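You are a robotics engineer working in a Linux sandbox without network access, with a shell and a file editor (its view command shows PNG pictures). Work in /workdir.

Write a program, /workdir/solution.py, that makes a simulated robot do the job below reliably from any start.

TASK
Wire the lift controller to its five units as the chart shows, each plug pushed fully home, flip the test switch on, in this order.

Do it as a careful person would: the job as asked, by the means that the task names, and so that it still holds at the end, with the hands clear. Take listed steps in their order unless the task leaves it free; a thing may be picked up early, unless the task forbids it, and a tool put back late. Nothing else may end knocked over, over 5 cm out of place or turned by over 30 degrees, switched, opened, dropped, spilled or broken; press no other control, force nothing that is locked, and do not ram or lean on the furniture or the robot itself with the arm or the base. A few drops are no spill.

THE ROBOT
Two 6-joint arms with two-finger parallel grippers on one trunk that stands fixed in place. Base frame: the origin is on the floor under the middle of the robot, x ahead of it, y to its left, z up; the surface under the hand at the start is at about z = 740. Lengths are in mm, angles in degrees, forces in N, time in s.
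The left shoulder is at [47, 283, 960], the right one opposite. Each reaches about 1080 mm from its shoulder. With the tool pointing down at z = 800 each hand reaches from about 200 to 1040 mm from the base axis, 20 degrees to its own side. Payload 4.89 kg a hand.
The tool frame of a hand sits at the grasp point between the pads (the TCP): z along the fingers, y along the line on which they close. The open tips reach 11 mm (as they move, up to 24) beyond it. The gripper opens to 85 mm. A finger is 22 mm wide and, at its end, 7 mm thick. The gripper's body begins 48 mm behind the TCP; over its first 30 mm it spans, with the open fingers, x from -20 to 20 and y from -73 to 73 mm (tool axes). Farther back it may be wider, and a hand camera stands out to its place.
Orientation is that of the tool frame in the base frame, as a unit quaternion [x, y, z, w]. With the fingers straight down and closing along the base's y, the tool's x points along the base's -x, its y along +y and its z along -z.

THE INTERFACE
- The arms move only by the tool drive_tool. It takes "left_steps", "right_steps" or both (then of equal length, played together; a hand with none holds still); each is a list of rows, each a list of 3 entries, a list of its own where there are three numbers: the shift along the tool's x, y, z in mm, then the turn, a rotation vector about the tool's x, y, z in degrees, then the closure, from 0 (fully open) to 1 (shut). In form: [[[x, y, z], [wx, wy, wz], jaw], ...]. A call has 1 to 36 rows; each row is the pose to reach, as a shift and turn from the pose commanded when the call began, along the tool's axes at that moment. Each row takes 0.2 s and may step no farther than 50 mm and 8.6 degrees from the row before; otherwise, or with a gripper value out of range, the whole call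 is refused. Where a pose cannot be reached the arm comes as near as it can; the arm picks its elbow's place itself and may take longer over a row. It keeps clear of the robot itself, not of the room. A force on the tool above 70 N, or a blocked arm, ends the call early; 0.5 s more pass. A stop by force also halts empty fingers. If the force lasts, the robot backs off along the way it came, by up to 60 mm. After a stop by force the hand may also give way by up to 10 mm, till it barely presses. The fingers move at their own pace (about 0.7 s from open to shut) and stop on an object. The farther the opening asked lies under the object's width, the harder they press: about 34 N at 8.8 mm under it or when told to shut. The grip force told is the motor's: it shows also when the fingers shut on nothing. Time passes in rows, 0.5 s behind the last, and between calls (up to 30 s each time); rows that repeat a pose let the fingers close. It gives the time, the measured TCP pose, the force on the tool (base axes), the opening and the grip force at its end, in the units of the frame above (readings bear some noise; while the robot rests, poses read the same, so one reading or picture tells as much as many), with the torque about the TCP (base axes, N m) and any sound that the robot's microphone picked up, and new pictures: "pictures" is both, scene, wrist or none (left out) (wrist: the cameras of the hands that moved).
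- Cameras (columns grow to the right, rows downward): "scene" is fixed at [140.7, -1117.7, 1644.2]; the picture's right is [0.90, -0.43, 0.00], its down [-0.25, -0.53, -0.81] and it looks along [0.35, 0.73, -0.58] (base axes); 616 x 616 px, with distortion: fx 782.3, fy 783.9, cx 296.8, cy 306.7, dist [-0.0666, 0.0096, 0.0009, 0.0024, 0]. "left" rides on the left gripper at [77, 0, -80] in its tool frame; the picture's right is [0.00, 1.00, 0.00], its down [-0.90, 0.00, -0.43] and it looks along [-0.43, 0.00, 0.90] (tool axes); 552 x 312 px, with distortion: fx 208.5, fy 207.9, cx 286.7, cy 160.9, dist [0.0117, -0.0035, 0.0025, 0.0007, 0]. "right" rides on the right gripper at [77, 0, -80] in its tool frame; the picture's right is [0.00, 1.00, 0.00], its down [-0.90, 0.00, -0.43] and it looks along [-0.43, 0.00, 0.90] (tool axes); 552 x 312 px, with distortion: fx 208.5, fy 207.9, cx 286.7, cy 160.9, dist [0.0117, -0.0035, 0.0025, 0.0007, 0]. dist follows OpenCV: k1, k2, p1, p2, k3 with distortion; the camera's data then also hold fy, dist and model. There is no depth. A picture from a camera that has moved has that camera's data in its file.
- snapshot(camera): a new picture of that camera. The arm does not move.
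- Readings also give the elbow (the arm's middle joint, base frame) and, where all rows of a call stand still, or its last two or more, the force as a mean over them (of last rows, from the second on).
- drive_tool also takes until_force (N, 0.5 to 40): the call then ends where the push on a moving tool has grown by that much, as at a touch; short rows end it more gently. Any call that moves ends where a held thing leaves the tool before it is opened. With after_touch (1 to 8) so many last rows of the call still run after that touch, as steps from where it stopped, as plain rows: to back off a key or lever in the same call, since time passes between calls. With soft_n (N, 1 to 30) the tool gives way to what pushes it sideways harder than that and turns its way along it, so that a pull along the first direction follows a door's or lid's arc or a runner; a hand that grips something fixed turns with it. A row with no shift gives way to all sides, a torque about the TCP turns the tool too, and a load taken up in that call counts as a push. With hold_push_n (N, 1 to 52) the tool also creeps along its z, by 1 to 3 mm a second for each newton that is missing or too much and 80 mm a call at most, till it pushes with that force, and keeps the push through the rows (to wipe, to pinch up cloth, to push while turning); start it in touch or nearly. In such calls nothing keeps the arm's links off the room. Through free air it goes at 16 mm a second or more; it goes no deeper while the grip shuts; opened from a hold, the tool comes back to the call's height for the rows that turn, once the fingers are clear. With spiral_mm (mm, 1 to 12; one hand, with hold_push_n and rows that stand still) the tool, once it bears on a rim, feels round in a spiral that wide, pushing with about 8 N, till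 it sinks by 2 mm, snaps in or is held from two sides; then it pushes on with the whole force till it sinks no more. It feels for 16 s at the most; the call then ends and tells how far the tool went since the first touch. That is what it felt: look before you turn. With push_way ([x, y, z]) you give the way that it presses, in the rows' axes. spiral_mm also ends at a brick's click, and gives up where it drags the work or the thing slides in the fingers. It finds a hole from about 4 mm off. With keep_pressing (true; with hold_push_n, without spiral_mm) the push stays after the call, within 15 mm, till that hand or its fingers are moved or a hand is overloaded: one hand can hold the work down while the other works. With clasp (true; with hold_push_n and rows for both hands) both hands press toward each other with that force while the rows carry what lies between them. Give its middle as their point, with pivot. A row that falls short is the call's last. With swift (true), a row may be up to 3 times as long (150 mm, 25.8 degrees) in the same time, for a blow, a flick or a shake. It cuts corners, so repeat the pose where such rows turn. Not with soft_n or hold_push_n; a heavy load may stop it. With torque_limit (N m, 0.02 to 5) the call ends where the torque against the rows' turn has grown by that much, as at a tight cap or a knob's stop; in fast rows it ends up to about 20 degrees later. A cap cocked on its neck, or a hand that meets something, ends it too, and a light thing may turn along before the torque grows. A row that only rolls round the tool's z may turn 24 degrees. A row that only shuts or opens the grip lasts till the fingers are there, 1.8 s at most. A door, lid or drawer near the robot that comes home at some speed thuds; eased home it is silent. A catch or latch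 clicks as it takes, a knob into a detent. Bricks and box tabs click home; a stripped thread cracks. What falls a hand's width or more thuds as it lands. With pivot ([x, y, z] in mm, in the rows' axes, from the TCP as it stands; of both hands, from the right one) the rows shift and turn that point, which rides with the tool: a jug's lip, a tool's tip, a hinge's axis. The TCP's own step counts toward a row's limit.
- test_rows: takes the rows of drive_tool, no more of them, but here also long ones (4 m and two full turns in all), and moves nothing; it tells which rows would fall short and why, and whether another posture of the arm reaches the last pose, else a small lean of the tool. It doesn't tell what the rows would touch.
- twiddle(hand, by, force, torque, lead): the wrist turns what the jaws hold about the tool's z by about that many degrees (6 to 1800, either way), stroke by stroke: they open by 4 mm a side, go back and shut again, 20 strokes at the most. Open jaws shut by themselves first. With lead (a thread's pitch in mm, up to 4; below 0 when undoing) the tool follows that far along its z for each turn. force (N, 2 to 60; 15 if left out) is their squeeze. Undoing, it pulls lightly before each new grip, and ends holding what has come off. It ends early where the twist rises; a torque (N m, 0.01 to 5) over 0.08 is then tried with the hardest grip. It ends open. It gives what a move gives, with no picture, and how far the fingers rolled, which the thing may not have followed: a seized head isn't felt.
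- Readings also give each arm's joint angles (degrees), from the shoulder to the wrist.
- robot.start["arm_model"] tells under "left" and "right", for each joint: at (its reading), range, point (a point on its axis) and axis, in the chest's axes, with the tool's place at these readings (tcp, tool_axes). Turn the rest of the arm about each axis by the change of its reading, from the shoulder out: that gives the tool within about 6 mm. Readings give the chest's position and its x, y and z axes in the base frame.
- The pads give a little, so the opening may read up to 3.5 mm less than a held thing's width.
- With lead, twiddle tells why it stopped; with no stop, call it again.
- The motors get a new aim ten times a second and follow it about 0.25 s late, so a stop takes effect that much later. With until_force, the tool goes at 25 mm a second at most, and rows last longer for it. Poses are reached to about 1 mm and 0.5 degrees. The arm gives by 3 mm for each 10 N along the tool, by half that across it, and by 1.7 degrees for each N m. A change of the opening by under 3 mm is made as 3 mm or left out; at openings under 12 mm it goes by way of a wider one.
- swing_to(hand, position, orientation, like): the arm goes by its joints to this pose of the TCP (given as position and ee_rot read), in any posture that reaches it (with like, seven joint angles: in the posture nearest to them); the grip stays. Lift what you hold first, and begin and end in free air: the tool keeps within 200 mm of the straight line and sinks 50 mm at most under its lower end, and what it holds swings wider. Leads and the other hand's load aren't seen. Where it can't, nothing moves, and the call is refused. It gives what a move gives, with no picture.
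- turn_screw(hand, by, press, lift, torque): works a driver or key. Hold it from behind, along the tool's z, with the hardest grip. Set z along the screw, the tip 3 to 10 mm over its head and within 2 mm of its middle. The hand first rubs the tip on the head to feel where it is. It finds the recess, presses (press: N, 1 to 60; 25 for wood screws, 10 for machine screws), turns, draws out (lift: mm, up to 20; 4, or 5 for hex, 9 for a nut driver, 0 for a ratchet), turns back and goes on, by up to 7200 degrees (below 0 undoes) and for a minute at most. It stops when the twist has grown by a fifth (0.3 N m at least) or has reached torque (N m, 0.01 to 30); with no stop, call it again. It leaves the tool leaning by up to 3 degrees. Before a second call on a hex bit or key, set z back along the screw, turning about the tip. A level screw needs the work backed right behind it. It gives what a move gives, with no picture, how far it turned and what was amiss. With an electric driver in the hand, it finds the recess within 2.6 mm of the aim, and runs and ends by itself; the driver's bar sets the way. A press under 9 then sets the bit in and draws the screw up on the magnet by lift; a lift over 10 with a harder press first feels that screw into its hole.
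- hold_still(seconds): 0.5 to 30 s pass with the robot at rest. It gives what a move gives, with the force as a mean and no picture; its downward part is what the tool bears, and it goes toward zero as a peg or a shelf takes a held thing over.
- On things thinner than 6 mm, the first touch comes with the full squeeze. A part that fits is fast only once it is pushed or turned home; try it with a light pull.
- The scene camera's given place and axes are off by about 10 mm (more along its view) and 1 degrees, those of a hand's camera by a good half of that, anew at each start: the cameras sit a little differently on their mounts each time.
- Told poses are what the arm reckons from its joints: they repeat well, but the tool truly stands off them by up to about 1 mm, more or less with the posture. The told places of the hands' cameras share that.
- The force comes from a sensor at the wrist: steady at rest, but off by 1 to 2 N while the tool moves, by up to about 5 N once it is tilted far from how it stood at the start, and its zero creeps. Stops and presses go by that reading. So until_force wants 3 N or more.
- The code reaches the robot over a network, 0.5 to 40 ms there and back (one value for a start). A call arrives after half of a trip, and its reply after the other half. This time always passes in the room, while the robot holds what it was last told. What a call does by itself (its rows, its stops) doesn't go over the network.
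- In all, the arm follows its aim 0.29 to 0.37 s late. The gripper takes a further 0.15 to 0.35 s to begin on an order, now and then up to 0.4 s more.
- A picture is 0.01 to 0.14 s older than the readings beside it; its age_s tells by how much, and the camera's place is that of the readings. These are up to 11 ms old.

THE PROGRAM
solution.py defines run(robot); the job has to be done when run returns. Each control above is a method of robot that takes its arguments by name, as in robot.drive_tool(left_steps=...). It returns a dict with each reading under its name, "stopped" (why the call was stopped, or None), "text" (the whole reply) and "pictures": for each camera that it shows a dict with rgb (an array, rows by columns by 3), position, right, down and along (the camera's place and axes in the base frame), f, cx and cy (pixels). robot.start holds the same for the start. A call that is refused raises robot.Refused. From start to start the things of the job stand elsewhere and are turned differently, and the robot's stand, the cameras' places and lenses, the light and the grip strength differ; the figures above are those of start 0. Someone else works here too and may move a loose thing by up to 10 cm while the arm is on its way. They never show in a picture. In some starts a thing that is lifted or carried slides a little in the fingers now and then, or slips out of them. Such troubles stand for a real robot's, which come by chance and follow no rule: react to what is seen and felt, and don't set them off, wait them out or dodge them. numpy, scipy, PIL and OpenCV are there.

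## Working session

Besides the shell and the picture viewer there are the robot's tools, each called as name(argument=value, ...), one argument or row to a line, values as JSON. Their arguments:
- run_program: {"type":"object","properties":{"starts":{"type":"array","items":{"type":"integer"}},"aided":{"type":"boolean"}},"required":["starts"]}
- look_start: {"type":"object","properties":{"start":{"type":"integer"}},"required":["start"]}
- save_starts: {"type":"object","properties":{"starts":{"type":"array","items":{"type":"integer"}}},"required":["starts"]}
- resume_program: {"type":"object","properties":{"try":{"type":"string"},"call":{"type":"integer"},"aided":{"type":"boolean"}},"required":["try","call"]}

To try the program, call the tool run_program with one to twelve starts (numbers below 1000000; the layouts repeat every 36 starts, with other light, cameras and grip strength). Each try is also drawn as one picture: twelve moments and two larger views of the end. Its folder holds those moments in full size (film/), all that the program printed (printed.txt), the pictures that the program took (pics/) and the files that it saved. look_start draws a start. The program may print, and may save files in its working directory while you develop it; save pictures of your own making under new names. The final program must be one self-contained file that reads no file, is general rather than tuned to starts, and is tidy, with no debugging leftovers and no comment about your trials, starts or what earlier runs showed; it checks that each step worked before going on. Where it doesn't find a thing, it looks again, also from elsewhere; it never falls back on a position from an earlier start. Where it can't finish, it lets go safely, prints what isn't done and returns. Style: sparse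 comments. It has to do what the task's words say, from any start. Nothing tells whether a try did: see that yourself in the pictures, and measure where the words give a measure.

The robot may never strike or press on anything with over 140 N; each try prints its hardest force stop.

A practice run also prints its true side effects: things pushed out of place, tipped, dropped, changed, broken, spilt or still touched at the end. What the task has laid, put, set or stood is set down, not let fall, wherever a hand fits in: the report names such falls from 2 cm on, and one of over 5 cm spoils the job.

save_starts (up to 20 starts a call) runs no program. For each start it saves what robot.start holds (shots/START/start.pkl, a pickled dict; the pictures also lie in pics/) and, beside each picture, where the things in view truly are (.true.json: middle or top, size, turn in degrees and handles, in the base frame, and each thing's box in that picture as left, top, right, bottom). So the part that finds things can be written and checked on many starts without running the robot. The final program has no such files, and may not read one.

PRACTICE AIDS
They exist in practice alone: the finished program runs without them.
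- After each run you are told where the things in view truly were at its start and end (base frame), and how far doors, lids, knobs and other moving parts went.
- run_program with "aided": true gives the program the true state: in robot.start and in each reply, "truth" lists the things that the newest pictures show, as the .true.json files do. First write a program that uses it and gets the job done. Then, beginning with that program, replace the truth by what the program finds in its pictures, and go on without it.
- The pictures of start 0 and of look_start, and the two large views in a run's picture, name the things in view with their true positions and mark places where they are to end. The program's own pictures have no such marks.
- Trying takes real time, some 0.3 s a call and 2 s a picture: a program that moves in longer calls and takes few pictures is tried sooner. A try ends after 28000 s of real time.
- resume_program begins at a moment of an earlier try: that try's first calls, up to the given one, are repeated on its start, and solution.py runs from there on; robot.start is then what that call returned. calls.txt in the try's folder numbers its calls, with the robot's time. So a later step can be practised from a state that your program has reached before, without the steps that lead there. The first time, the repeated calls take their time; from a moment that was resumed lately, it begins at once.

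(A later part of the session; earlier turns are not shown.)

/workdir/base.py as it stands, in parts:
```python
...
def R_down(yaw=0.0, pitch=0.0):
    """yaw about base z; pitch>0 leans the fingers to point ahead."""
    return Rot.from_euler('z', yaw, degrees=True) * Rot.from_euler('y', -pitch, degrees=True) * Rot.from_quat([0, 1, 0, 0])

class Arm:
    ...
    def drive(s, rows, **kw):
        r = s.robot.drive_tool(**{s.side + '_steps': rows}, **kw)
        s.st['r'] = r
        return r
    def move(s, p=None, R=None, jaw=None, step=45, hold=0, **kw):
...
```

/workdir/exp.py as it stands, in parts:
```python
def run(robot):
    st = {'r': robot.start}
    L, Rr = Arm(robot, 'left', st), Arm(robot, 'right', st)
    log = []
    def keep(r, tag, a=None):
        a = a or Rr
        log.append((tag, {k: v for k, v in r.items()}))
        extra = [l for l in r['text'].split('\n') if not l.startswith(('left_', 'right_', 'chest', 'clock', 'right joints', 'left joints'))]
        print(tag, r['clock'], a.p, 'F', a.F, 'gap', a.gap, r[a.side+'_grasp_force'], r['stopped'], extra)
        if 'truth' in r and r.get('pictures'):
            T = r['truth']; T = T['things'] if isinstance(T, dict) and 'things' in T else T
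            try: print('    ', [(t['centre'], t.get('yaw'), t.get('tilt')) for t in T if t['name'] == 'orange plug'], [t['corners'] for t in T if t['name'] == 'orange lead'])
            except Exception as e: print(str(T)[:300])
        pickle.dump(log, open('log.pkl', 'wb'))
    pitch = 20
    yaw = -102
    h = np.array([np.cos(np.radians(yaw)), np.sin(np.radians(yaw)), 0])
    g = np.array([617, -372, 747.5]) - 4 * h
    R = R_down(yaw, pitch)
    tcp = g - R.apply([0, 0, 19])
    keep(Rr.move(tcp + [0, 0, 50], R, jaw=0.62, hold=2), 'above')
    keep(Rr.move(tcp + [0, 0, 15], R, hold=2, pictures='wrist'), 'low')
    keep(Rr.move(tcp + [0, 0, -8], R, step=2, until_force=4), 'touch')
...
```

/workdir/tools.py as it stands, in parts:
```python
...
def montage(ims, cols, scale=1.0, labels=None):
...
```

run_program(
  starts=[0],
  aided=true,
)

```text
start 0: the program crashed; ended at 21 s after 10 calls; force stops 0; side effects: lift orange lead a is still touched; picture: runs/004_start0/film.png
truly, at the start (base frame, mm): red lead middle [490.0, -179.0, 743.0]; red plug middle [479.0, 114.0, 747.0], turned 9.0 degrees; red plug middle [500.0, -473.0, 747.0], turned 5.0 degrees; blue lead middle [514.0, -6.0, 743.0]; blue plug middle [501.0, 287.0, 747.0], turned 11.0 degrees; blue plug middle [525.0, -300.0, 747.0], turned 4.0 degrees; green lead middle [674.0, -237.0, 744.0]; green plug middle [624.0, 50.0, 747.0], turned -1.0 degrees; green plug middle [730.0, -525.0, 747.0], turned -171.0 degrees; orange lead middle [672.0, -84.0, 743.0]; orange plug middle [617.0, -372.0, 747.0], turned -4.0 degrees; orange plug middle [726.0, 203.0, 747.0], turned -9.0 degrees; purple lead middle [661.0, 75.0, 744.0]; purple plug middle [664.0, -211.0, 748.0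], turned -162.0 degrees; purple plug middle [688.0, 364.0, 747.0], turned 0.0 degrees; test switch middle [815.0, -125.0, 833.0], turned to 0.0 degrees (shut 0.0, open 90.0)
truly, at the end (base frame, mm): red lead middle [490.0, -179.0, 743.0]; red plug middle [479.0, 114.0, 747.0], turned 9.0 degrees; red plug middle [500.0, -473.0, 747.0], turned 5.0 degrees; blue lead middle [514.0, -6.0, 743.0]; blue plug middle [501.0, 287.0, 747.0], turned 11.0 degrees; blue plug middle [525.0, -300.0, 747.0], turned 4.0 degrees; green lead middle [674.0, -237.0, 744.0]; green plug middle [624.0, 51.0, 748.0], turned -1.0 degrees; green plug middle [730.0, -525.0, 747.0], turned -171.0 degrees; orange lead middle [684.0, -15.0, 756.0]; orange plug middle [733.0, -55.0, 785.0], turned 85.0 degrees; purple lead middle [661.0, 75.0, 744.0]; purple plug middle [664.0, -212.0, 748.0], turned -165.0 degrees; test switch middle [815.0, -125.0, 833.0], turned to 0.0 degrees (shut 0.0, open 90.0); wiring chart middle [1045.0, -104.0, 908.0], turned -89.0 degrees
truly, parts that move: test switch turns from 0 (shut) to 90 (open) degrees: 0 at the start, 0 to 0 on the way, 0 at the end
above 3.6 [ 619.4 -361.6  815.1] F [-0.4  0.5  0. ] gap 32.8 0.0 None []
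low 4.9 [ 618.9 -362.   780.4] F [-0.2  0.  -0.1] gap 32.8 0.1 None []
     [([617.0, -372.0, 747.0], -4.0, 90), ([726.0, 203.0, 747.0], -9.0, 90)] [[[622.0, -348.0, 747.0], [722.0, 180.0, 747.0], [722.0, 180.0, 747.0], [622.0, -348.0, 747.0]]]
touch 7.4 [ 619.2 -361.4  765.4] F [-0.9  0.5  0.5] gap 32.8 0.1 stopped in row 10 (right hand): the force on the tool changed by as much as was asked; the commanded pose now lies on the row's line, as far along as the tool got ["stopped in row 10 (right hand): the force on the tool changed by as much as was asked; the commanded pose now lies on the row's line, as far along as the tool got"]
up 8.7 [ 619.3 -361.3  767.7] F [-0.4  0.4 -0.2] gap 32.8 0.1 None []
closed 10.7 [ 619.3 -361.3  767.6] F [-0.3  0.6  0.1] gap 14.8 33.6 None []
     [([617.0, -372.0, 747.0], -11.0, 90), ([726.0, 203.0, 747.0], -8.0, 90)] [[[622.0, -349.0, 747.0], [722.0, 180.0, 747.0], [722.0, 180.0, 747.0], [622.0, -349.0, 747.0]]]
tip in tool [-27.85311585   0.23917381  31.51260536]
lift 12.2 [ 618.8 -361.2  828. ] F [-0.7  0.1 -0.9] gap 14.8 33.4 None []
     [([617.0, -372.0, 808.0], -9.0, 90), ([726.0, 196.0, 748.0], -5.0, 90)] [[[621.0, -348.0, 808.0], [721.0, 172.0, 747.0], [721.0, 172.0, 747.0], [621.0, -348.0, 808.0]]]
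carry 15.8 [668.5 -55.2 824.8] F [ 0.5 -0.7  0.3] gap 14.8 33.5 None []
     [([679.0, -55.0, 805.0], 89.0, 90), ([701.0, 211.0, 748.0], -48.0, 90)] [[[661.0, -108.0, 742.0], [708.0, 188.0, 748.0], [708.0, 188.0, 748.0], [570.0, -103.0, 772.0]]]
L 18.9 [689.6  79.6 829.7] F [ 0.7  0.2 -1.6] gap 85.2 0.0 None []
front 20.5 [721.8 -55.6 805.2] F [-0.2 -0.7  0.2] gap 14.8 34.1 None []
     [([733.0, -55.0, 785.0], 85.0, 90), ([701.0, 211.0, 748.0], -156.0, 90)] [[[666.0, -106.0, 742.0], [708.0, 188.0, 748.0], [708.0, 188.0, 748.0], [598.0, -99.0, 766.0]]]
Traceback (most recent call last):
  File "solution.py", line 63, in run
    keep(robot.snapshot(camera='left'), 'side')
    ~~~~^^^^^^^^^^^^^^^^^^^^^^^^^^^^^^^^^^^^^^^
  File "solution.py", line 39, in keep
    print(tag, r['clock'], a.p, 'F', a.F, 'gap', a.gap, r[a.side+'_grasp_force'], r['stopped'], extra)
               ~^^^^^^^^^
KeyError: 'clock'
```

```bash
cd /workdir; d=$(ls -d runs/* | tail -1); echo $d; cat $d/printed.txt | cut -c1-400; ls $d/pics/*.png | xargs -n1 basename | tr '\n' ' '
```

```text
runs/004_start0
above 3.6 [ 619.4 -361.6  815.1] F [-0.4  0.5  0. ] gap 32.8 0.0 None []
low 4.9 [ 618.9 -362.   780.4] F [-0.2  0.  -0.1] gap 32.8 0.1 None []
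     [([617.0, -372.0, 747.0], -4.0, 90), ([726.0, 203.0, 747.0], -9.0, 90)] [[[622.0, -348.0, 747.0], [722.0, 180.0, 747.0], [722.0, 180.0, 747.0], [622.0, -348.0, 747.0]]]
touch 7.4 [ 619.2 -361.4  765.4] F [-0.9  0.5  0.5] gap 32.8 0.1 stopped in row 10 (right hand): the force on the tool changed by as much as was asked; the commanded pose now lies on the row's line, as far along as the tool got ["stopped in row 10 (right hand): the force on the tool changed by as much as was asked; the commanded pose now lies on the row's line, as far along as the tool got"]
up 8.7 [ 619.3 -361.3  767.7] F [-0.4  0.4 -0.2] gap 32.8 0.1 None []
closed 10.7 [ 619.3 -361.3  767.6] F [-0.3  0.6  0.1] gap 14.8 33.6 None []
     [([617.0, -372.0, 747.0], -11.0, 90), ([726.0, 203.0, 747.0], -8.0, 90)] [[[622.0, -349.0, 747.0], [722.0, 180.0, 747.0], [722.0, 180.0, 747.0], [622.0, -349.0, 747.0]]]
tip in tool [-27.85311585   0.23917381  31.51260536]
lift 12.2 [ 618.8 -361.2  828. ] F [-0.7  0.1 -0.9] gap 14.8 33.4 None []
     [([617.0, -372.0, 808.0], -9.0, 90), ([726.0, 196.0, 748.0], -5.0, 90)] [[[621.0, -348.0, 808.0], [721.0, 172.0, 747.0], [721.0, 172.0, 747.0], [621.0, -348.0, 808.0]]]
carry 15.8 [668.5 -55.2 824.8] F [ 0.5 -0.7  0.3] gap 14.8 33.5 None []
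     [([679.0, -55.0, 805.0], 89.0, 90), ([701.0, 211.0, 748.0], -48.0, 90)] [[[661.0, -108.0, 742.0], [708.0, 188.0, 748.0], [708.0, 188.0, 748.0], [570.0, -103.0, 772.0]]]
L 18.9 [689.6  79.6 829.7] F [ 0.7  0.2 -1.6] gap 85.2 0.0 None []
front 20.5 [721.8 -55.6 805.2] F [-0.2 -0.7  0.2] gap 14.8 34.1 None []
     [([733.0, -55.0, 785.0], 85.0, 90), ([701.0, 211.0, 748.0], -156.0, 90)] [[[666.0, -106.0, 742.0], [708.0, 188.0, 748.0], [708.0, 188.0, 748.0], [598.0, -99.0, 766.0]]]
Traceback (most recent call last):
  File "solution.py", line 63, in run
    keep(robot.snapshot(camera='left'), 'side')
    ~~~~^^^^^^^^^^^^^^^^^^^^^^^^^^^^^^^^^^^^^^^
  File "solution.py", line 39, in keep
    print(tag, r['clock'], a.p, 'F', a.F, 'gap', a.gap, r[a.side+'_grasp_force'], r['stopped'], extra)
               ~^^^^^^^^^
KeyError: 'clock'
000_left.png 000_right.png 000_scene.png 002_right.png 006_right.png 007_right.png 008_right.png 008_scene.png 010_right.png 011_left.png 
```

```bash
cd /workdir; python3 - <<'E'
s=open('exp.py').read()
s=s.replace("        extra = [l","        if 'clock' not in r:\n            print(tag, list(r), r['text'][:200]); pickle.dump(log, open('log.pkl', 'wb')); return\n        extra = [l")
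a=s.index("    pitch = 20"); b=s.index("    keep(robot.snapshot(camera='left'), 'side')")
s=s[:a]+"    pitch=20; R=R_down(0,pitch); s=np.array([765.,-55,785]); off=np.array([-27.85,0.24,31.5]); Rr.jaw=1.0\n"+s[b:]
s=s.replace("def run(robot):","import builtins\ndef print(*a):\n    with open('log.txt','a') as f: builtins.print(*a,file=f)\ndef run(robot):")
open('exp2.py','w').write(s)
E
cat base.py exp2.py > solution.py
```

```text
(no output)
```

resume_program(
  try="runs/004_start0",
  call=9,
  aided=true,
)

```text
start 0: the program ran to its end; ended at 38 s after 10 calls; force stops 0; side effects: none; picture: runs/005_start0/film.png
truly, at the start (base frame, mm): red lead middle [490.0, -179.0, 743.0]; red plug middle [479.0, 114.0, 747.0], turned 9.0 degrees; red plug middle [500.0, -473.0, 747.0], turned 5.0 degrees; blue lead middle [514.0, -6.0, 743.0]; blue plug middle [501.0, 287.0, 747.0], turned 11.0 degrees; blue plug middle [525.0, -300.0, 747.0], turned 4.0 degrees; green lead middle [674.0, -237.0, 744.0]; green plug middle [624.0, 50.0, 747.0], turned -1.0 degrees; green plug middle [730.0, -525.0, 747.0], turned -171.0 degrees; orange lead middle [672.0, -84.0, 743.0]; orange plug middle [617.0, -372.0, 747.0], turned -4.0 degrees; orange plug middle [726.0, 203.0, 747.0], turned -9.0 degrees; purple lead middle [661.0, 75.0, 744.0]; purple plug middle [664.0, -211.0, 748.0], turned -162.0 degrees; purple plug middle [688.0, 364.0, 747.0], turned 0.0 degrees; test switch middle [815.0, -125.0, 833.0], turned to 0.0 degrees (shut 0.0, open 90.0)
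truly, at the end (base frame, mm): red lead middle [490.0, -179.0, 743.0]; red plug middle [479.0, 114.0, 747.0], turned 9.0 degrees; red plug middle [500.0, -473.0, 747.0], turned 5.0 degrees; blue lead middle [514.0, -6.0, 743.0]; blue plug middle [501.0, 287.0, 747.0], turned 11.0 degrees; blue plug middle [525.0, -300.0, 747.0], turned 4.0 degrees; green lead middle [674.0, -237.0, 744.0]; green plug middle [624.0, 51.0, 748.0], turned -1.0 degrees; green plug middle [730.0, -525.0, 747.0], turned -171.0 degrees; orange lead middle [688.0, -13.0, 757.0]; orange plug middle [749.0, -50.0, 785.0], turned 84.0 degrees; purple lead middle [661.0, 75.0, 744.0]; purple plug middle [664.0, -212.0, 748.0], turned -156.0 degrees; test switch middle [815.0, -125.0, 833.0], turned to 0.0 degrees (shut 0.0, open 90.0); wiring chart middle [1045.0, -104.0, 908.0], turned -89.0 degrees
truly, parts that move: test switch turns from 0 (shut) to 90 (open) degrees: 0 at the start, 0 to 0 on the way, 0 at the end
```

```bash
cd /workdir; d=$(ls -d runs/* | tail -1); echo $d; cat $d/log.txt | cut -c1-600; ls $d/pics/*.png | xargs -n1 basename | tr '\n' ' '
```

```text
runs/005_start0
side ['stopped', 'text', 'taken', 'truth', 'pictures'] taken
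touch 23.1 [728.5 -55.2 805.2] F [-0.3 -0.7  0. ] gap 14.8 33.6 stopped in row 10 (right hand): the force on the tool changed by as much as was asked; the commanded pose now lies on the row's line, as far along as the tool got ["stopped in row 10 (right hand): the force on the tool changed by as much as was asked; the commanded pose now lies on the row's line, as far along as the tool got"]
     [([739.0, -55.0, 785.0], 86.0, 90), ([701.0, 211.0, 748.0], -160.0, 90)] [[[666.0, -106.0, 742.0], [708.0, 188.0, 748.0], [708.0, 188.0, 748.0], [603.0, -103.0, 761.0]]]
side ['stopped', 'text', 'taken', 'truth', 'pictures'] taken
spiral 31.8 [744.1 -50.7 806. ] F [-0.8 -0.3  0.8] gap 14.8 33.9 stopped in row 3 (right hand): it sank and bears again, or is held from two sides; the commanded pose is now the measured one ['the right tool went since the first touch: [15.5, 4.7, 0.4]', 'heard: snap', 'stopped in row 3 (right hand): it sank and bears again, or is held from two sides; the commanded pose is now the measured one']
     [([749.0, -50.0, 785.0], 91.0, 90), ([701.0, 211.0, 748.0], -162.0, 90)] [[[666.0, -106.0, 742.0], [707.0, 188.0, 748.0], [707.0, 188.0, 748.0], [608.0, -103.0, 762.0]]]
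side ['stopped', 'text', 'taken', 'truth', 'pictures'] taken
push 34.1 [750.4 -50.3 805.4] F [-45.4  -6.7  12.6] gap 14.8 34.1 None []
     [([749.0, -50.0, 785.0], 88.0, 90), ([701.0, 211.0, 748.0], -162.0, 90)] [[[666.0, -106.0, 742.0], [707.0, 188.0, 748.0], [707.0, 188.0, 748.0], [608.0, -103.0, 762.0]]]
side ['stopped', 'text', 'taken', 'truth', 'pictures'] taken
open 36.8 [750.4 -50.4 805.4] F [-0.1 -0.3  0.1] gap 32.0 0.1 None []
     [([749.0, -50.0, 785.0], 84.0, 90), ([701.0, 210.0, 748.0], -162.0, 90)] [[[666.0, -106.0, 742.0], [707.0, 188.0, 748.0], [707.0, 188.0, 748.0], [608.0, -103.0, 762.0]]]
away 38.2 [752.5 -50.7 851.9] F [ 0.  -1.  -0.1] gap 0.0 27.5 None []
     [([749.0, -50.0, 785.0], 84.0, 90)] [[[666.0, -106.0, 742.0], [707.0, 188.0, 748.0], [707.0, 188.0, 748.0], [608.0, -103.0, 762.0]]]
side ['stopped', 'text', 'taken', 'truth', 'pictures'] taken
012_right.png 013_left.png 014_right.png 016_left.png 017_right.png 019_left.png 020_right.png 021_left.png 022_right.png 023_right.png 023_scene.png 024_left.png 
```

```bash
cd /workdir; python3 -c "
from tools import *
N=['004_start0/pics/006_right','004_start0/pics/010_right','005_start0/pics/012_right','005_start0/pics/017_right','005_start0/pics/020_right','005_start0/pics/022_right']
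ims=[cv2.imread(f'runs/{n}.png')[130:312,180:390] for n in N]
N2=['013_left','016_left','021_left']
ims2=[cv2.imread(f'runs/005_start0/pics/{n}.png')[130:312,200:410] for n in N2]
cv2.imwrite('tmp/a.png',montage(ims+ims2,3,2.5,labels=[n[-9:] for n in N+N2]))
"
```

```text
(no output)
```

View /workdir/tmp/a.png

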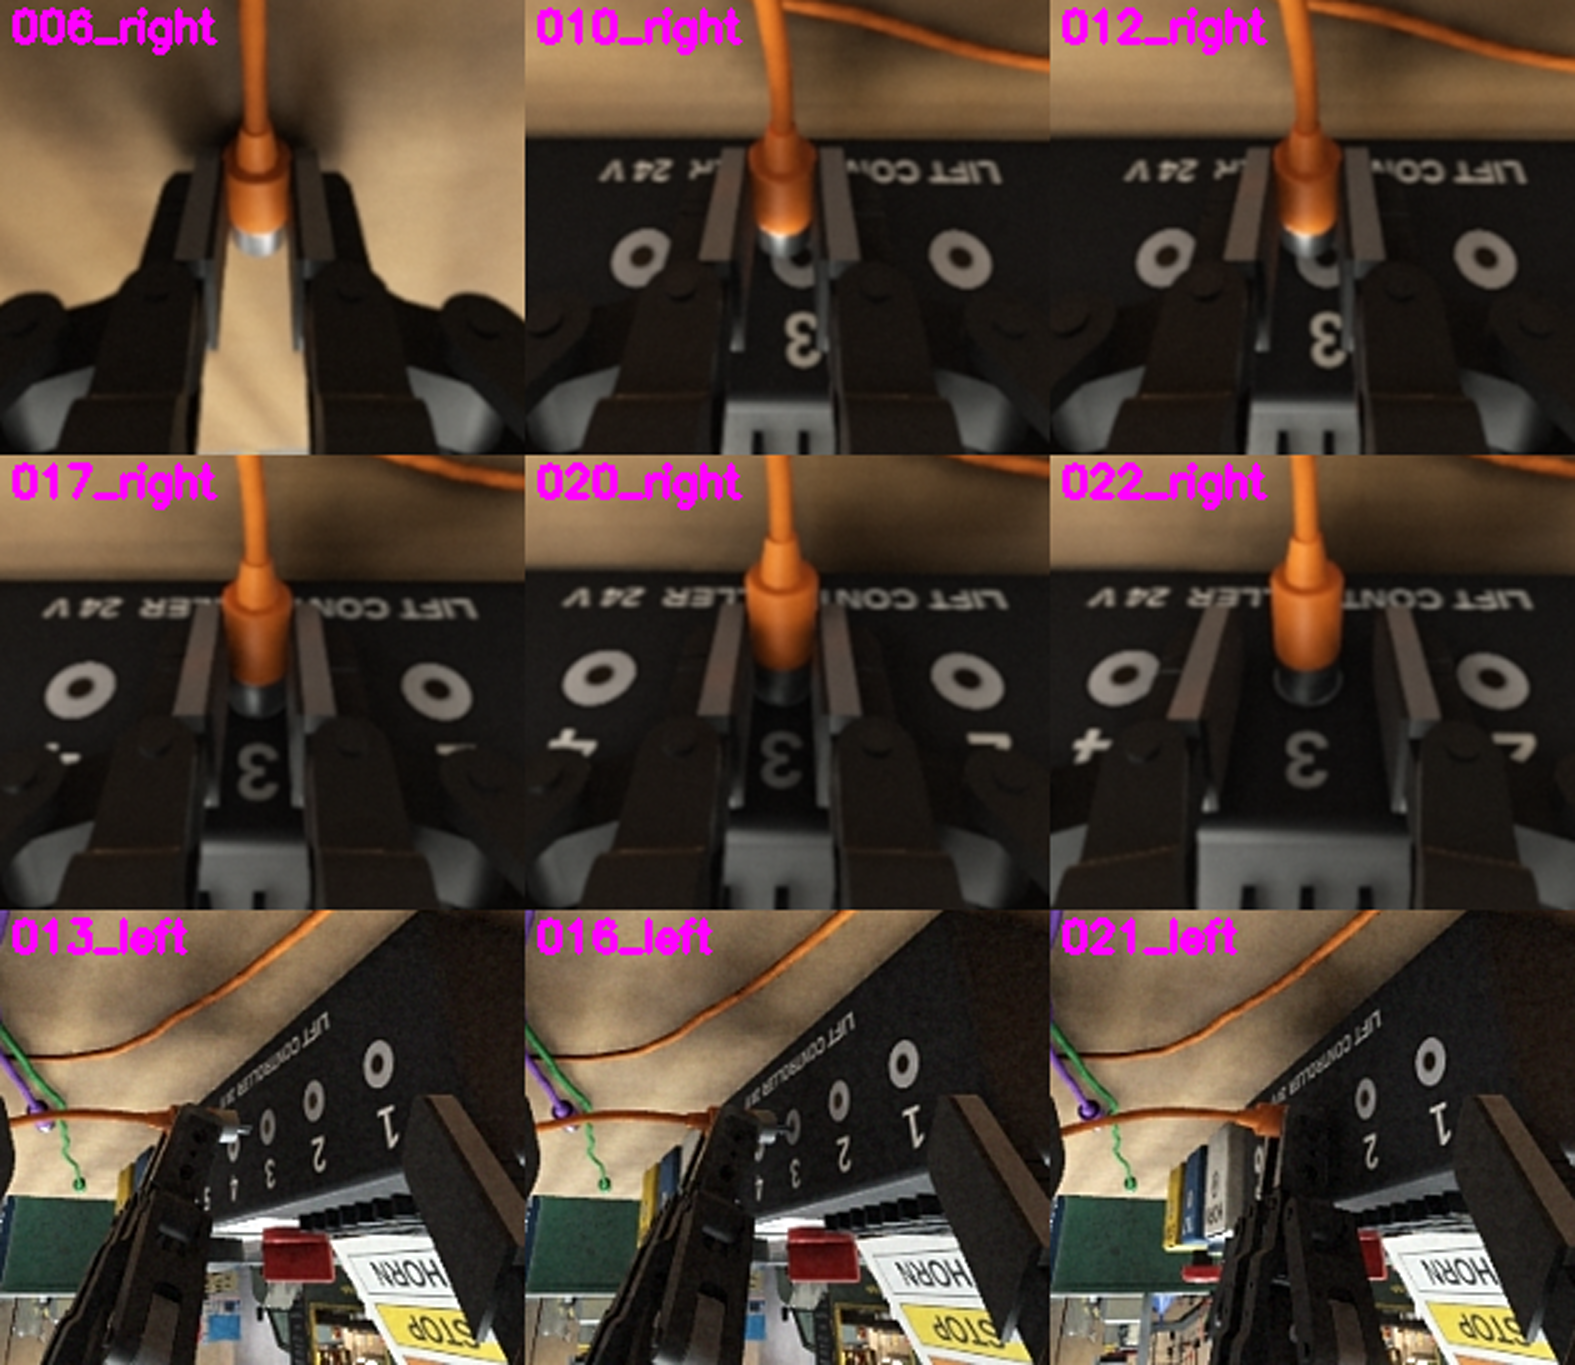

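```bash
cd /workdir; cat > exp2.py <<'E'
import builtins
def print(*a):
    with open('log.txt','a') as f: builtins.print(*a,file=f)
def run(robot):
    st = {'r': robot.start}
    L, A = Arm(robot, 'left', st), Arm(robot, 'right', st)
    def keep(r, tag):
        extra = [l[:60] for l in r['text'].split('\n') if not l.startswith(('left_', 'right_', 'chest', 'clock', 'right joints', 'left joints'))]
        tr=''
        if 'truth' in r and r.get('pictures'):
            T = r['truth']; T = T['things'] if isinstance(T, dict) and 'things' in T else T
            tr=[(t['centre'], t.get('tilt')) for t in T if t['name'] == 'orange plug' and t['centre'][2]>760]
        print(tag, r['clock'], 'tip', np.round(A.p + A.R.apply(off) - s,1), 'F', r.get('right_mean force', A.F), extra, tr)
    pitch=20; R=R_down(0,pitch); s=np.array([765.,-50,785]); off=np.array([-27.85,0.24,31.5]); A.jaw=1.0
    def at(d, R): return s + d - R.apply(off)
    keep(A.move(at([-3,0,0],R), R, hold=3), 'front')
    step = R.inv().apply([1,0,0])
    for k in range(16):
        keep(A.drive([[step.tolist(),[0,0,0],1.0]]*3), 'in')
    keep(A.drive([[[0,0,0],[0,0,0],1.0]]*2, pictures='wrist'), 'pic')
    for k in range(10):
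        keep(A.drive([[(-1.5*step).tolist(),[0,0,0],1.0]]*3), 'out')
    keep(A.move(at([-5,0,0],R), R, hold=2, pictures='wrist'), 'front')
    for d,dp in (([0,2,0],0),([0,3,0],0),([0,0,3],0),([0,0,0],8),([0,0,0],-15)):
        R=R_down(0,pitch+dp)
        keep(A.move(at(np.array(d)+[-4,0,0],R), R, hold=2), f'front {d} {dp}')
        keep(A.move(at(np.array(d)+[14,0,0],R), R, step=1.5, until_force=20, pictures='wrist'), ' push')
        keep(A.move(A.p-[18,0,0], R, step=3), ' back')
E
cat base.py exp2.py > solution.py
```

```text
(no output)
```

resume_program(
  try="runs/004_start0",
  call=9,
  aided=true,
)

```text
start 0: the program ran to its end; ended at 87 s after 44 calls; force stops 0; side effects: lift orange lead a is still touched; picture: runs/006_start0/film.png
truly, at the start (base frame, mm): red lead middle [490.0, -179.0, 743.0]; red plug middle [479.0, 114.0, 747.0], turned 9.0 degrees; red plug middle [500.0, -473.0, 747.0], turned 5.0 degrees; blue lead middle [514.0, -6.0, 743.0]; blue plug middle [501.0, 287.0, 747.0], turned 11.0 degrees; blue plug middle [525.0, -300.0, 747.0], turned 4.0 degrees; green lead middle [674.0, -237.0, 744.0]; green plug middle [624.0, 50.0, 747.0], turned -1.0 degrees; green plug middle [730.0, -525.0, 747.0], turned -171.0 degrees; orange lead middle [672.0, -84.0, 743.0]; orange plug middle [617.0, -372.0, 747.0], turned -4.0 degrees; orange plug middle [726.0, 203.0, 747.0], turned -9.0 degrees; purple lead middle [661.0, 75.0, 744.0]; purple plug middle [664.0, -211.0, 748.0], turned -162.0 degrees; purple plug middle [688.0, 364.0, 747.0], turned 0.0 degrees; test switch middle [815.0, -125.0, 833.0], turned to 0.0 degrees (shut 0.0, open 90.0)
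truly, at the end (base frame, mm): red lead middle [490.0, -179.0, 743.0]; red plug middle [479.0, 114.0, 747.0], turned 9.0 degrees; red plug middle [500.0, -473.0, 747.0], turned 5.0 degrees; blue lead middle [514.0, -6.0, 743.0]; blue plug middle [501.0, 287.0, 747.0], turned 11.0 degrees; blue plug middle [525.0, -300.0, 747.0], turned 4.0 degrees; green lead middle [674.0, -237.0, 744.0]; green plug middle [624.0, 51.0, 748.0], turned -1.0 degrees; green plug middle [730.0, -525.0, 747.0], turned -171.0 degrees; orange lead middle [683.0, -15.0, 760.0]; orange plug middle [727.0, -50.0, 792.0], turned 1.0 degrees; purple lead middle [661.0, 75.0, 744.0]; purple plug middle [664.0, -212.0, 748.0], turned -163.0 degrees; purple plug middle [688.0, 364.0, 747.0], turned 0.0 degrees; test switch middle [815.0, -125.0, 833.0], turned to 0.0 degrees (shut 0.0, open 90.0); wiring chart middle [1045.0, -104.0, 908.0], turned -89.0 degrees
truly, parts that move: test switch turns from 0 (shut) to 90 (open) degrees: 0 at the start, 0 to 0 on the way, 0 at the end
```

```bash
cd /workdir; d=$(ls -d runs/* | tail -1); echo $d; cat $d/log.txt | cut -c1-250
```

```text
runs/006_start0
front 21.9 tip [-3.3 -0.1  0.2] F [0.16, -0.73, 0.01] [] 
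in 23.2 tip [-2.4 -0.2  0. ] F [0.26, -0.82, -0.07] [] 
in 24.4 tip [-1.   0.3  0.1] F [-0.08, -0.78, -0.08] [] 
in 25.7 tip [-0.1  0.   0.1] F [-0.03, -0.58, -0.08] [] 
in 26.9 tip [ 0.8 -0.3  0.2] F [-0.11, -1.23, 0.09] [] 
in 28.1 tip [ 0.8 -0.3  0.2] F [0.29, -0.98, 0.06] [] 
in 29.4 tip [ 1.7 -0.2  0.1] F [-1.96, -2.28, 0.45] [] 
in 30.6 tip [ 2.5 -0.   0.1] F [-3.25, -2.56, 0.61] [] 
in 31.8 tip [3.1 0.1 0.2] F [-4.82, -2.1, 0.95] [] 
in 33.1 tip [ 3.5 -0.2  0.1] F [-5.35, -1.91, 0.96] [] 
in 34.3 tip [ 3.7 -0.1  0. ] F [-6.55, -2.06, 1.13] [] 
in 35.5 tip [ 4.8 -0.2 -0.1] F [-8.07, -1.53, 1.31] [] 
in 36.8 tip [ 5.2 -0.2  0.1] F [-9.76, -3.25, 1.75] [] 
in 38.0 tip [ 5.5 -0.2  0.1] F [-10.82, -3.76, 1.9] [] 
in 39.3 tip [ 6.1 -0.3 -0. ] F [-12.17, -3.15, 2.28] [] 
in 40.5 tip [ 7.5 -0.   0.2] F [-10.26, -2.64, 1.77] [] 
in 41.7 tip [ 8.6 -0.1  0.1] F [-10.46, -2.64, 1.91] ['heard: snap'] 
pic 42.8 tip [ 8.6 -0.   0.1] F [-10.43, -2.64, 1.92] [] [([747.0, -50.0, 785.0], 89)]
out 44.0 tip [ 8.6 -0.   0.1] F [-7.72, -2.21, 1.26] [] 
out 45.2 tip [ 8.7 -0.1  0.1] F [-1.13, -1.08, -0.17] [] 
out 46.5 tip [ 8.7 -0.   0.1] F [2.25, -1.21, -0.48] [] 
out 47.7 tip [8.6 0.  0.1] F [7.07, 0.38, -1.0] [] 
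out 49.0 tip [ 7.8 -0.3  0.1] F [10.06, -0.38, -1.1] [] 
out 50.2 tip [ 6.2 -0.1  0.3] F [10.26, 0.78, -1.27] [] 
out 51.4 tip [ 1.9 -0.1  0.2] F [2.64, -0.83, -0.13] ['heard: pop'] 
out 52.7 tip [0.2 0.5 0.1] F [0.61, -1.21, 0.24] [] 
out 53.9 tip [-1.3 -0.2  0.2] F [0.51, -0.78, 0.07] [] 
out 55.1 tip [-3.1 -0.5 -0.3] F [0.45, -0.64, -0.11] [] 
front 56.4 tip [-4.9  0.5  0.8] F [0.44, -0.63, 0.07] [] [([734.0, -50.0, 786.0], 89)]
front [0, 2, 0] 0 57.6 tip [-3.2  2.1 -0.3] F [0.03, -0.73, 0.0] [] 
 push 60.6 tip [10.  -0.  -0.3] F [-12.3  -6.4   3.1] ['heard: snap'] [([749.0, -50.0, 785.0], 90)]
 back 62.5 tip [-4.3  2.6 -0.5] F [ 0.4 -0.5  0.2] ['heard: pop'] 
front [0, 3, 0] 0 63.7 tip [-4.   1.9  0.5] F [0.41, -0.61, -0.23] [] 
 push 66.4 tip [ 1.1  2.5 -0.5] F [-0.4 -0.9 -0.5] ['stopped in row 10 (right hand): the force on the tool change'] [([739.0, -47.0, 785.0], 92)]
 back 68.2 tip [-16.5   3.1   0.7] F [ 0.5 -0.3 -0.2] [] 
front [0, 0, 3] 0 69.4 tip [-3.9  0.1  2.3] F [-0.05, -0.48, -0.26] [] 
 push 72.0 tip [1.3 0.3 2.7] F [-0.6 -0.7 -0.3] ['stopped in row 10 (right hand): the force on the tool change'] [([739.0, -50.0, 788.0], 93)]
 back 73.8 tip [-16.    0.2   2.5] F [ 0.4 -0.7  0. ] [] 
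front [0, 0, 0] 8 75.0 tip [-3.9 -0.2  0.2] F [0.19, -1.01, 0.47] [] 
 push 78.0 tip [ 5.3 -0.3 -0.1] F [-0.7 -1.  -0.4] ['stopped in row 12 (right hand): the force on the tool change'] [([743.0, -50.0, 782.0], 98)]
 back 80.0 tip [-11.9  -0.3   0.8] F [ 0.3 -0.6  0.1] [] 
front [0, 0, 0] -15 81.7 tip [-4.1 -0.3 -0.1] F [-0.36, -0.12, -0.78] [] 
 push 84.7 tip [ 4.7 -0.2 -0.3] F [-4.1  0.8  0.7] ['stopped in row 12 (right hand): the force on the tool change'] [([743.0, -50.0, 793.0], 71)]
 back 86.5 tip [-11.5  -0.    0. ] F [ 0.4 -0.1 -0.6] [] 
```

```bash
cd /workdir; cat > exp3.py <<'E'
def run(robot):
    st = {'r': robot.start}
    L, A = Arm(robot, 'left', st), Arm(robot, 'right', st)
    log=[]
    def both(tl, tr, pics='wrist', jaw=0.0):
        D=[]
        for a,(p,R) in ((L,tl),(A,tr)):
            D.append((a.R.inv().apply(np.array(p,float) - a.p), np.degrees((a.R.inv() * R).as_rotvec())))
        n=int(max(max(np.ceil(np.linalg.norm(d)/48),np.ceil(np.linalg.norm(w)/8.3)) for d,w in D))
        rows=[[[(d*min(k,n)/n).tolist(),(w*min(k,n)/n).tolist(),jaw] for k in range(1,n+2)] for d,w in D]
        r=robot.drive_tool(left_steps=rows[0],right_steps=rows[1],pictures=pics); st['r']=r
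        log.append(r)
        with open('log.txt','a') as f: print(r['clock'],r['stopped'],np.round(L.p-tl[0],1),np.round(A.p-tr[0],1),r['left_joint angles'],r['right_joint angles'],file=f)
    T=robot.start['truth']; T=T['things'] if isinstance(T,dict) else T
    sw=[t for t in T if t['name']=='test switch'][0]['centre']
    X,Y=sw[0]-50,sw[1]+75
    both(([600,220,880],R_down(0,40)),([600,-250,880],R_down(0,40)))
    both(([X-110,Y+260,850],R_down(-45,25)),([X-110,Y-130,850],R_down(-45,25)))
    both(([X-65,Y+250,825],R_down(0,10)),([X-65,Y-90,825],R_down(0,10)))
    both(([X-65,Y+60,825],R_down(0,10)),([X-65,Y-290,825],R_down(0,10)))
    both(([X-110,Y+80,850],R_down(45,25)),([X-110,Y-310,850],R_down(45,25)))
    both(([X-100,Y+230,950],R_down(0,-20)),([X-100,Y-230,950],R_down(0,-20)))
    both(([X-160,Y+170,990],R_down(0,-5)),([X-160,Y-270,990],R_down(0,-5)))
    both(([X-60,Y+330,1000],R_down(0,0)),([X-30,Y-40,1020],R_down(0,45)))
    both(([X-60,Y+330,900],R_down(90,0)),([X+70,Y-75,900],R_down(0,0)))
    pickle.dump([robot.start]+log, open('log.pkl','wb'))
E
cat base.py exp3.py > solution.py
```

```text
(no output)
```

run_program(
  starts=[0,11,51,24,29,31],
  aided=true,
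)

```text
start 0: the program ran to its end; ended at 20 s after 9 calls; force stops 0; side effects: none; picture: runs/007_start0/film.png
truly, at the start (base frame, mm): red lead middle [490.0, -179.0, 743.0]; red plug middle [479.0, 114.0, 747.0], turned 9.0 degrees; red plug middle [500.0, -473.0, 747.0], turned 5.0 degrees; blue lead middle [514.0, -6.0, 743.0]; blue plug middle [501.0, 287.0, 747.0], turned 11.0 degrees; blue plug middle [525.0, -300.0, 747.0], turned 4.0 degrees; green lead middle [674.0, -237.0, 744.0]; green plug middle [624.0, 50.0, 747.0], turned -1.0 degrees; green plug middle [730.0, -525.0, 747.0], turned -171.0 degrees; orange lead middle [672.0, -84.0, 743.0]; orange plug middle [617.0, -372.0, 747.0], turned -4.0 degrees; orange plug middle [726.0, 203.0, 747.0], turned -9.0 degrees; purple lead middle [661.0, 75.0, 744.0]; purple plug middle [664.0, -211.0, 748.0], turned -162.0 degrees; purple plug middle [688.0, 364.0, 747.0], turned 0.0 degrees; test switch middle [815.0, -125.0, 833.0], turned to 0.0 degrees (shut 0.0, open 90.0)
truly, at the end (base frame, mm): red lead middle [490.0, -179.0, 743.0]; red plug middle [479.0, 114.0, 747.0], turned 9.0 degrees; red plug middle [500.0, -473.0, 747.0], turned 5.0 degrees; blue lead middle [514.0, -6.0, 743.0]; blue plug middle [501.0, 287.0, 747.0], turned 11.0 degrees; blue plug middle [525.0, -300.0, 747.0], turned 4.0 degrees; green lead middle [674.0, -237.0, 744.0]; green plug middle [624.0, 50.0, 747.0], turned -1.0 degrees; green plug middle [730.0, -525.0, 747.0], turned -171.0 degrees; orange lead middle [672.0, -84.0, 743.0]; orange plug middle [617.0, -372.0, 747.0], turned -4.0 degrees; orange plug middle [726.0, 203.0, 747.0], turned -9.0 degrees; purple lead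 middle [661.0, 75.0, 744.0]; purple plug middle [664.0, -211.0, 748.0], turned -162.0 degrees; purple plug middle [688.0, 364.0, 747.0], turned 0.0 degrees; test switch middle [815.0, -125.0, 833.0], turned to 0.0 degrees (shut 0.0, open 90.0)
truly, parts that move: test switch turns from 0 (shut) to 90 (open) degrees: 0 at the start, 0 to 0 on the way, 0 at the end

start 11: the program ran to its end; ended at 19 s after 9 calls; force stops 0; side effects: none; picture: runs/007_start11/film.png
truly, at the start (base frame, mm): red lead middle [657.0, 139.0, 743.0]; red plug middle [693.0, 428.0, 747.0], turned -7.0 degrees; red plug middle [620.0, -150.0, 747.0], turned 132.0 degrees; blue lead middle [608.0, 165.0, 744.0]; blue plug middle [655.0, 444.0, 747.0], turned 151.0 degrees; blue plug middle [660.0, -115.0, 747.0], turned 9.0 degrees; green lead middle [808.0, 10.0, 743.0]; green plug middle [813.0, 303.0, 747.0], turned 5.0 degrees; green plug middle [806.0, -282.0, 747.0], turned 177.0 degrees; orange lead middle [756.0, 223.0, 746.0]; orange plug middle [831.0, -54.0, 747.0], turned -180.0 degrees; orange plug middle [761.0, 498.0, 747.0], turned -30.0 degrees; purple lead middle [778.0, 128.0, 745.0]; purple plug middle [975.0, -42.0, 747.0], turned -91.0 degrees; purple plug middle [588.0, 330.0, 748.0], turned 58.0 degrees; test switch middle [915.0, 25.0, 833.0], turned to 0.0 degrees (shut 0.0, open 90.0)
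truly, at the end (base frame, mm): red lead middle [657.0, 139.0, 743.0]; red plug middle [693.0, 428.0, 747.0], turned -7.0 degrees; red plug middle [620.0, -150.0, 747.0], turned 132.0 degrees; blue lead middle [608.0, 165.0, 744.0]; blue plug middle [655.0, 444.0, 747.0], turned 151.0 degrees; blue plug middle [660.0, -115.0, 747.0], turned 9.0 degrees; green lead middle [808.0, 10.0, 743.0]; green plug middle [813.0, 303.0, 747.0], turned 5.0 degrees; green plug middle [806.0, -282.0, 747.0], turned 177.0 degrees; orange lead middle [756.0, 223.0, 746.0]; orange plug middle [831.0, -54.0, 747.0], turned -180.0 degrees; orange plug middle [761.0, 498.0, 747.0], turned -30.0 degrees; purple lead middle [778.0, 128.0, 745.0]; purple plug middle [975.0, -42.0, 747.0], turned -91.0 degrees; purple plug middle [588.0, 330.0, 748.0], turned 58.0 degrees; test switch middle [915.0, 25.0, 833.0], turned to 0.0 degrees (shut 0.0, open 90.0)
truly, parts that move: test switch turns from 0 (shut) to 90 (open) degrees: 0 at the start, 0 to 0 on the way, 0 at the end

start 51: the program ran to its end; ended at 20 s after 9 calls; force stops 0; side effects: none; picture: runs/007_start51/film.png
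truly, at the start (base frame, mm): red lead middle [623.0, -183.0, 744.0]; red plug middle [573.0, 88.0, 748.0], turned -149.0 degrees; red plug middle [607.0, -468.0, 747.0], turned 6.0 degrees; blue lead middle [582.0, -25.0, 743.0]; blue plug middle [572.0, 259.0, 748.0], turned -176.0 degrees; blue plug middle [660.0, -278.0, 750.0], turned 95.0 degrees; green lead middle [673.0, -122.0, 747.0]; green plug middle [533.0, -51.0, 748.0], turned 126.0 degrees; green plug middle [647.0, -378.0, 747.0], turned 166.0 degrees; orange lead middle [747.0, 77.0, 743.0]; orange plug middle [698.0, -211.0, 748.0], turned 174.0 degrees; orange plug middle [794.0, 366.0, 747.0], turned -7.0 degrees; purple lead middle [716.0, -24.0, 746.0]; purple plug middle [728.0, -279.0, 747.0], turned 147.0 degrees; purple plug middle [638.0, 246.0, 748.0], turned 4.0 degrees; test switch middle [865.0, -125.0, 833.0], turned to 0.0 degrees (shut 0.0, open 90.0)
truly, at the end (base frame, mm): red lead middle [623.0, -183.0, 744.0]; red plug middle [607.0, -468.0, 747.0], turned 6.0 degrees; blue lead middle [582.0, -25.0, 743.0]; blue plug middle [572.0, 259.0, 748.0], turned -176.0 degrees; blue plug middle [660.0, -278.0, 750.0], turned 95.0 degrees; green lead middle [673.0, -122.0, 747.0]; green plug middle [533.0, -51.0, 748.0], turned 126.0 degrees; green plug middle [647.0, -378.0, 747.0], turned 166.0 degrees; orange lead middle [747.0, 77.0, 743.0]; orange plug middle [698.0, -211.0, 748.0], turned 174.0 degrees; orange plug middle [794.0, 366.0, 747.0], turned -7.0 degrees; purple lead middle [716.0, -24.0, 746.0]; purple plug middle [728.0, -279.0, 747.0], turned 147.0 degrees; purple plug middle [638.0, 246.0, 748.0], turned 4.0 degrees; test switch middle [865.0, -125.0,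 833.0], turned to 0.0 degrees (shut 0.0, open 90.0); wiring chart middle [1092.0, -30.0, 908.0], turned -76.0 degrees
truly, parts that move: test switch turns from 0 (shut) to 90 (open) degrees: 0 at the start, 0 to 0 on the way, 0 at the end

start 24: the program ran to its end; ended at 20 s after 9 calls; force stops 0; side effects: none; picture: runs/007_start24/film.png
truly, at the start (base frame, mm): red lead middle [554.0, 26.0, 743.0]; red plug middle [589.0, 304.0, 747.0], turned -175.0 degrees; red plug middle [508.0, -254.0, 747.0], turned 9.0 degrees; blue lead middle [551.0, -50.0, 744.0]; blue plug middle [550.0, 244.0, 747.0], turned 2.0 degrees; blue plug middle [540.0, -344.0, 747.0], turned 179.0 degrees; green lead middle [693.0, -49.0, 744.0]; green plug middle [744.0, 239.0, 747.0], turned -3.0 degrees; green plug middle [645.0, -337.0, 747.0], turned 172.0 degrees; orange lead middle [723.0, 31.0, 745.0]; orange plug middle [721.0, -246.0, 747.0], turned 23.0 degrees; orange plug middle [748.0, 316.0, 747.0], turned -174.0 degrees; purple lead middle [729.0, 97.0, 743.0]; purple plug middle [745.0, -194.0, 747.0], turned -11.0 degrees; purple plug middle [715.0, 390.0, 747.0], turned 178.0 degrees; test switch middle [815.0, -75.0, 833.0], turned to 0.0 degrees (shut 0.0, open 90.0)
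truly, at the end (base frame, mm): red lead middle [554.0, 26.0, 743.0]; red plug middle [589.0, 304.0, 747.0], turned -175.0 degrees; red plug middle [508.0, -254.0, 747.0], turned 9.0 degrees; blue lead middle [551.0, -50.0, 744.0]; blue plug middle [550.0, 244.0, 747.0], turned 2.0 degrees; blue plug middle [540.0, -344.0, 747.0], turned 179.0 degrees; green lead middle [693.0, -49.0, 744.0]; green plug middle [744.0, 239.0, 747.0], turned -3.0 degrees; green plug middle [645.0, -337.0, 747.0], turned 172.0 degrees; orange lead middle [723.0, 31.0, 745.0]; orange plug middle [721.0, -246.0, 747.0], turned 23.0 degrees; orange plug middle [748.0, 316.0, 747.0], turned -174.0 degrees; purple lead middle [729.0, 97.0, 743.0]; purple plug middle [745.0, -194.0, 747.0], turned -11.0 degrees; purple plug middle [715.0, 390.0, 747.0], turned 178.0 degrees; test switch middle [815.0, -75.0, 833.0], turned to 0.0 degrees (shut 0.0, open 90.0)
truly, parts that move: test switch turns from 0 (shut) to 90 (open) degrees: 0 at the start, 0 to 0 on the way, 0 at the end

start 29: the program ran to its end; ended at 19 s after 9 calls; force stops 0; side effects: none; picture: runs/007_start29/film.png
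truly, at the start (base frame, mm): red lead middle [538.0, -40.0, 743.0]; red plug middle [495.0, 250.0, 747.0], turned 15.0 degrees; red plug middle [580.0, -331.0, 747.0], turned 12.0 degrees; blue lead middle [637.0, -21.0, 743.0]; blue plug middle [569.0, 264.0, 748.0], turned 7.0 degrees; blue plug middle [702.0, -308.0, 747.0], turned 17.0 degrees; green lead middle [574.0, 96.0, 743.0]; green plug middle [576.0, 389.0, 747.0], turned 7.0 degrees; green plug middle [570.0, -198.0, 747.0], turned 62.0 degrees; orange lead middle [696.0, 153.0, 745.0]; orange plug middle [722.0, -128.0, 747.0], turned 23.0 degrees; orange plug middle [721.0, 441.0, 747.0], turned -177.0 degrees; purple lead middle [712.0, 227.0, 744.0]; purple plug middle [746.0, -60.0, 747.0], turned -167.0 degrees; purple plug middle [702.0, 517.0, 747.0], turned 6.0 degrees; test switch middle [815.0, 25.0, 833.0], turned to 0.0 degrees (shut 0.0, open 90.0)
truly, at the end (base frame, mm): red lead middle [538.0, -40.0, 743.0]; red plug middle [495.0, 250.0, 747.0], turned 15.0 degrees; red plug middle [580.0, -331.0, 747.0], turned 12.0 degrees; blue lead middle [637.0, -21.0, 743.0]; blue plug middle [569.0, 264.0, 748.0], turned 7.0 degrees; green lead middle [574.0, 96.0, 743.0]; green plug middle [576.0, 389.0, 747.0], turned 7.0 degrees; green plug middle [570.0, -198.0, 747.0], turned 62.0 degrees; orange lead middle [696.0, 153.0, 745.0]; orange plug middle [722.0, -128.0, 747.0], turned 23.0 degrees; orange plug middle [721.0, 441.0, 747.0], turned -177.0 degrees; purple lead middle [712.0, 227.0, 744.0]; purple plug middle [746.0, -60.0, 747.0], turned -167.0 degrees; purple plug middle [702.0, 517.0, 747.0], turned 6.0 degrees; test switch middle [815.0, 25.0, 833.0], turned to 0.0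 degrees (shut 0.0, open 90.0); wiring chart middle [1078.0, 8.0, 908.0], turned -102.0 degrees
truly, parts that move: test switch turns from 0 (shut) to 90 (open) degrees: 0 at the start, 0 to 0 on the way, 0 at the end

start 31: the program ran to its end; ended at 19 s after 9 calls; force stops 0; side effects: none; picture: runs/007_start31/film.png
truly, at the start (base frame, mm): red lead middle [648.0, -165.0, 745.0]; red plug middle [555.0, 100.0, 748.0], turned 28.0 degrees; red plug middle [694.0, -450.0, 747.0], turned -168.0 degrees; blue lead middle [592.0, -70.0, 743.0]; blue plug middle [573.0, 222.0, 747.0], turned 175.0 degrees; blue plug middle [608.0, -363.0, 747.0], turned 5.0 degrees; green lead middle [745.0, -199.0, 743.0]; green plug middle [722.0, 94.0, 748.0], turned -167.0 degrees; green plug middle [763.0, -493.0, 747.0], turned 4.0 degrees; orange lead middle [661.0, 12.0, 743.0]; orange plug middle [684.0, -281.0, 747.0], turned 57.0 degrees; orange plug middle [637.0, 305.0, 747.0], turned 7.0 degrees; purple lead middle [738.0, 87.0, 743.0]; purple plug middle [714.0, -207.0, 747.0], turned 170.0 degrees; purple plug middle [759.0, 380.0, 747.0], turned 0.0 degrees; test switch middle [865.0, -125.0, 833.0], turned to 0.0 degrees (shut 0.0, open 90.0)
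truly, at the end (base frame, mm): red lead middle [648.0, -165.0, 745.0]; red plug middle [555.0, 100.0, 748.0], turned 28.0 degrees; red plug middle [694.0, -450.0, 747.0], turned -168.0 degrees; blue lead middle [592.0, -70.0, 743.0]; blue plug middle [573.0, 222.0, 747.0], turned 175.0 degrees; blue plug middle [608.0, -363.0, 747.0], turned 5.0 degrees; green lead middle [745.0, -199.0, 743.0]; green plug middle [722.0, 94.0, 748.0], turned -167.0 degrees; green plug middle [763.0, -493.0, 747.0], turned 4.0 degrees; orange lead middle [661.0, 12.0, 743.0]; orange plug middle [684.0, -281.0, 747.0], turned 57.0 degrees; orange plug middle [637.0, 305.0, 747.0], turned 7.0 degrees; purple lead middle [738.0, 87.0, 743.0]; purple plug middle [714.0, -207.0, 747.0], turned 170.0 degrees; purple plug middle [759.0, 380.0, 747.0], turned 0.0 degrees; test switch middle [865.0, -125.0, 833.0], turned to 0.0 degrees (shut 0.0, open 90.0)
truly, parts that move: test switch turns from 0 (shut) to 90 (open) degrees: 0 at the start, 0 to 0 on the way, 0 at the end
```

```bash
cd /workdir; ls runs; cat runs/*start11/log.txt | cut -c1-250; cat runs/*/log.txt | grep -c stopped
```

```text
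003_start0
004_start0
005_start0
006_start0
007_start0
007_start11
007_start24
007_start29
007_start31
007_start51
2.0 None [-0.3  0.2  0.1] [-0.2  0.3 -0.4] [9.4, 22.3, 0.0, 131.4, 193.4, 96.0, 7.3] [5.4, 21.4, 0.0, 133.4, 194.6, 93.5, 3.9]
4.1 None [-0.3  0.3 -0.4] [-0.5  0.1  1.2] [-13.6, 32.6, 0.0, 101.5, 147.9, 68.9, -56.2] [26.7, 48.7, 0.0, 69.3, 126.2, 113.7, 69.8]
6.1 None [ 0.3 -0.1 -0.1] [ 1.4 -0.4 -0.2] [-5.2, 40.8, 0.0, 86.1, 136.8, 89.2, -4.9] [22.1, 55.3, 0.0, 58.1, 123.1, 93.4, 22.0]
8.1 None [-0.5 -0.2  0. ] [-0.7  0.2  1.2] [10.0, 45.6, 0.0, 77.0, 132.3, 91.4, 9.7] [7.8, 44.4, 0.0, 78.9, 133.0, 91.5, 7.8]
10.2 None [-0.3 -0.2  0.6] [0.  0.6 0.4] [15.6, 40.1, 0.0, 87.4, 140.7, 111.9, 58.2] [0.4, 35.0, 0.0, 98.5, 152.0, 72.7, -42.1]
12.6 None [ 0.8  0.6 -0.2] [ 0.2 -0.7 -0.8] [-3.3, 44.9, 0.0, 52.4, 77.1, 90.9, -3.0] [10.9, 53.5, 0.0, 36.8, 70.8, 86.2, 10.3]
14.0 None [-0.4  0.1 -0.7] [ 0.4 -0.5 -0.3] [1.4, 26.6, 0.0, 78.3, 99.9, 90.1, 1.2] [9.7, 30.8, 0.0, 71.8, 97.4, 89.3, 9.7]
16.4 None [ 0.2  0.1 -0.1] [-0.4 -0.1  2. ] [-11.2, 35.6, 0.0, 63.7, 99.0, 89.8, -10.9] [28.4, 47.1, 0.0, 61.2, 149.7, 109.6, 21.2]
18.6 None [ 0.4 -0.6 27.5] [-33.6  11.6  40.3] [-11.1, 37.9, 0.0, 70.9, 109.1, 90.0, 54.4] [21.9, 76.1, 0.0, 1.1, 91.4, 95.7, 21.2]
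11
```

```bash
cd /workdir; grep -h stopped runs/007*/log.txt | cut -c1-420 | head -5; python3 -c "
from tools import *
L=pickle.load(open('runs/007_start24/log.pkl','rb'))
ims=[];lab=[]
for k in range(1,10):
    for s in ('left','right'):
        ims.append(L[k]['pictures'][s]['rgb'][:,:,::-1]);lab.append(f'{k}{s}')
cv2.imwrite('tmp/a.png',montage(ims,3,1,labels=lab))
"
```

```text
(no output)
```

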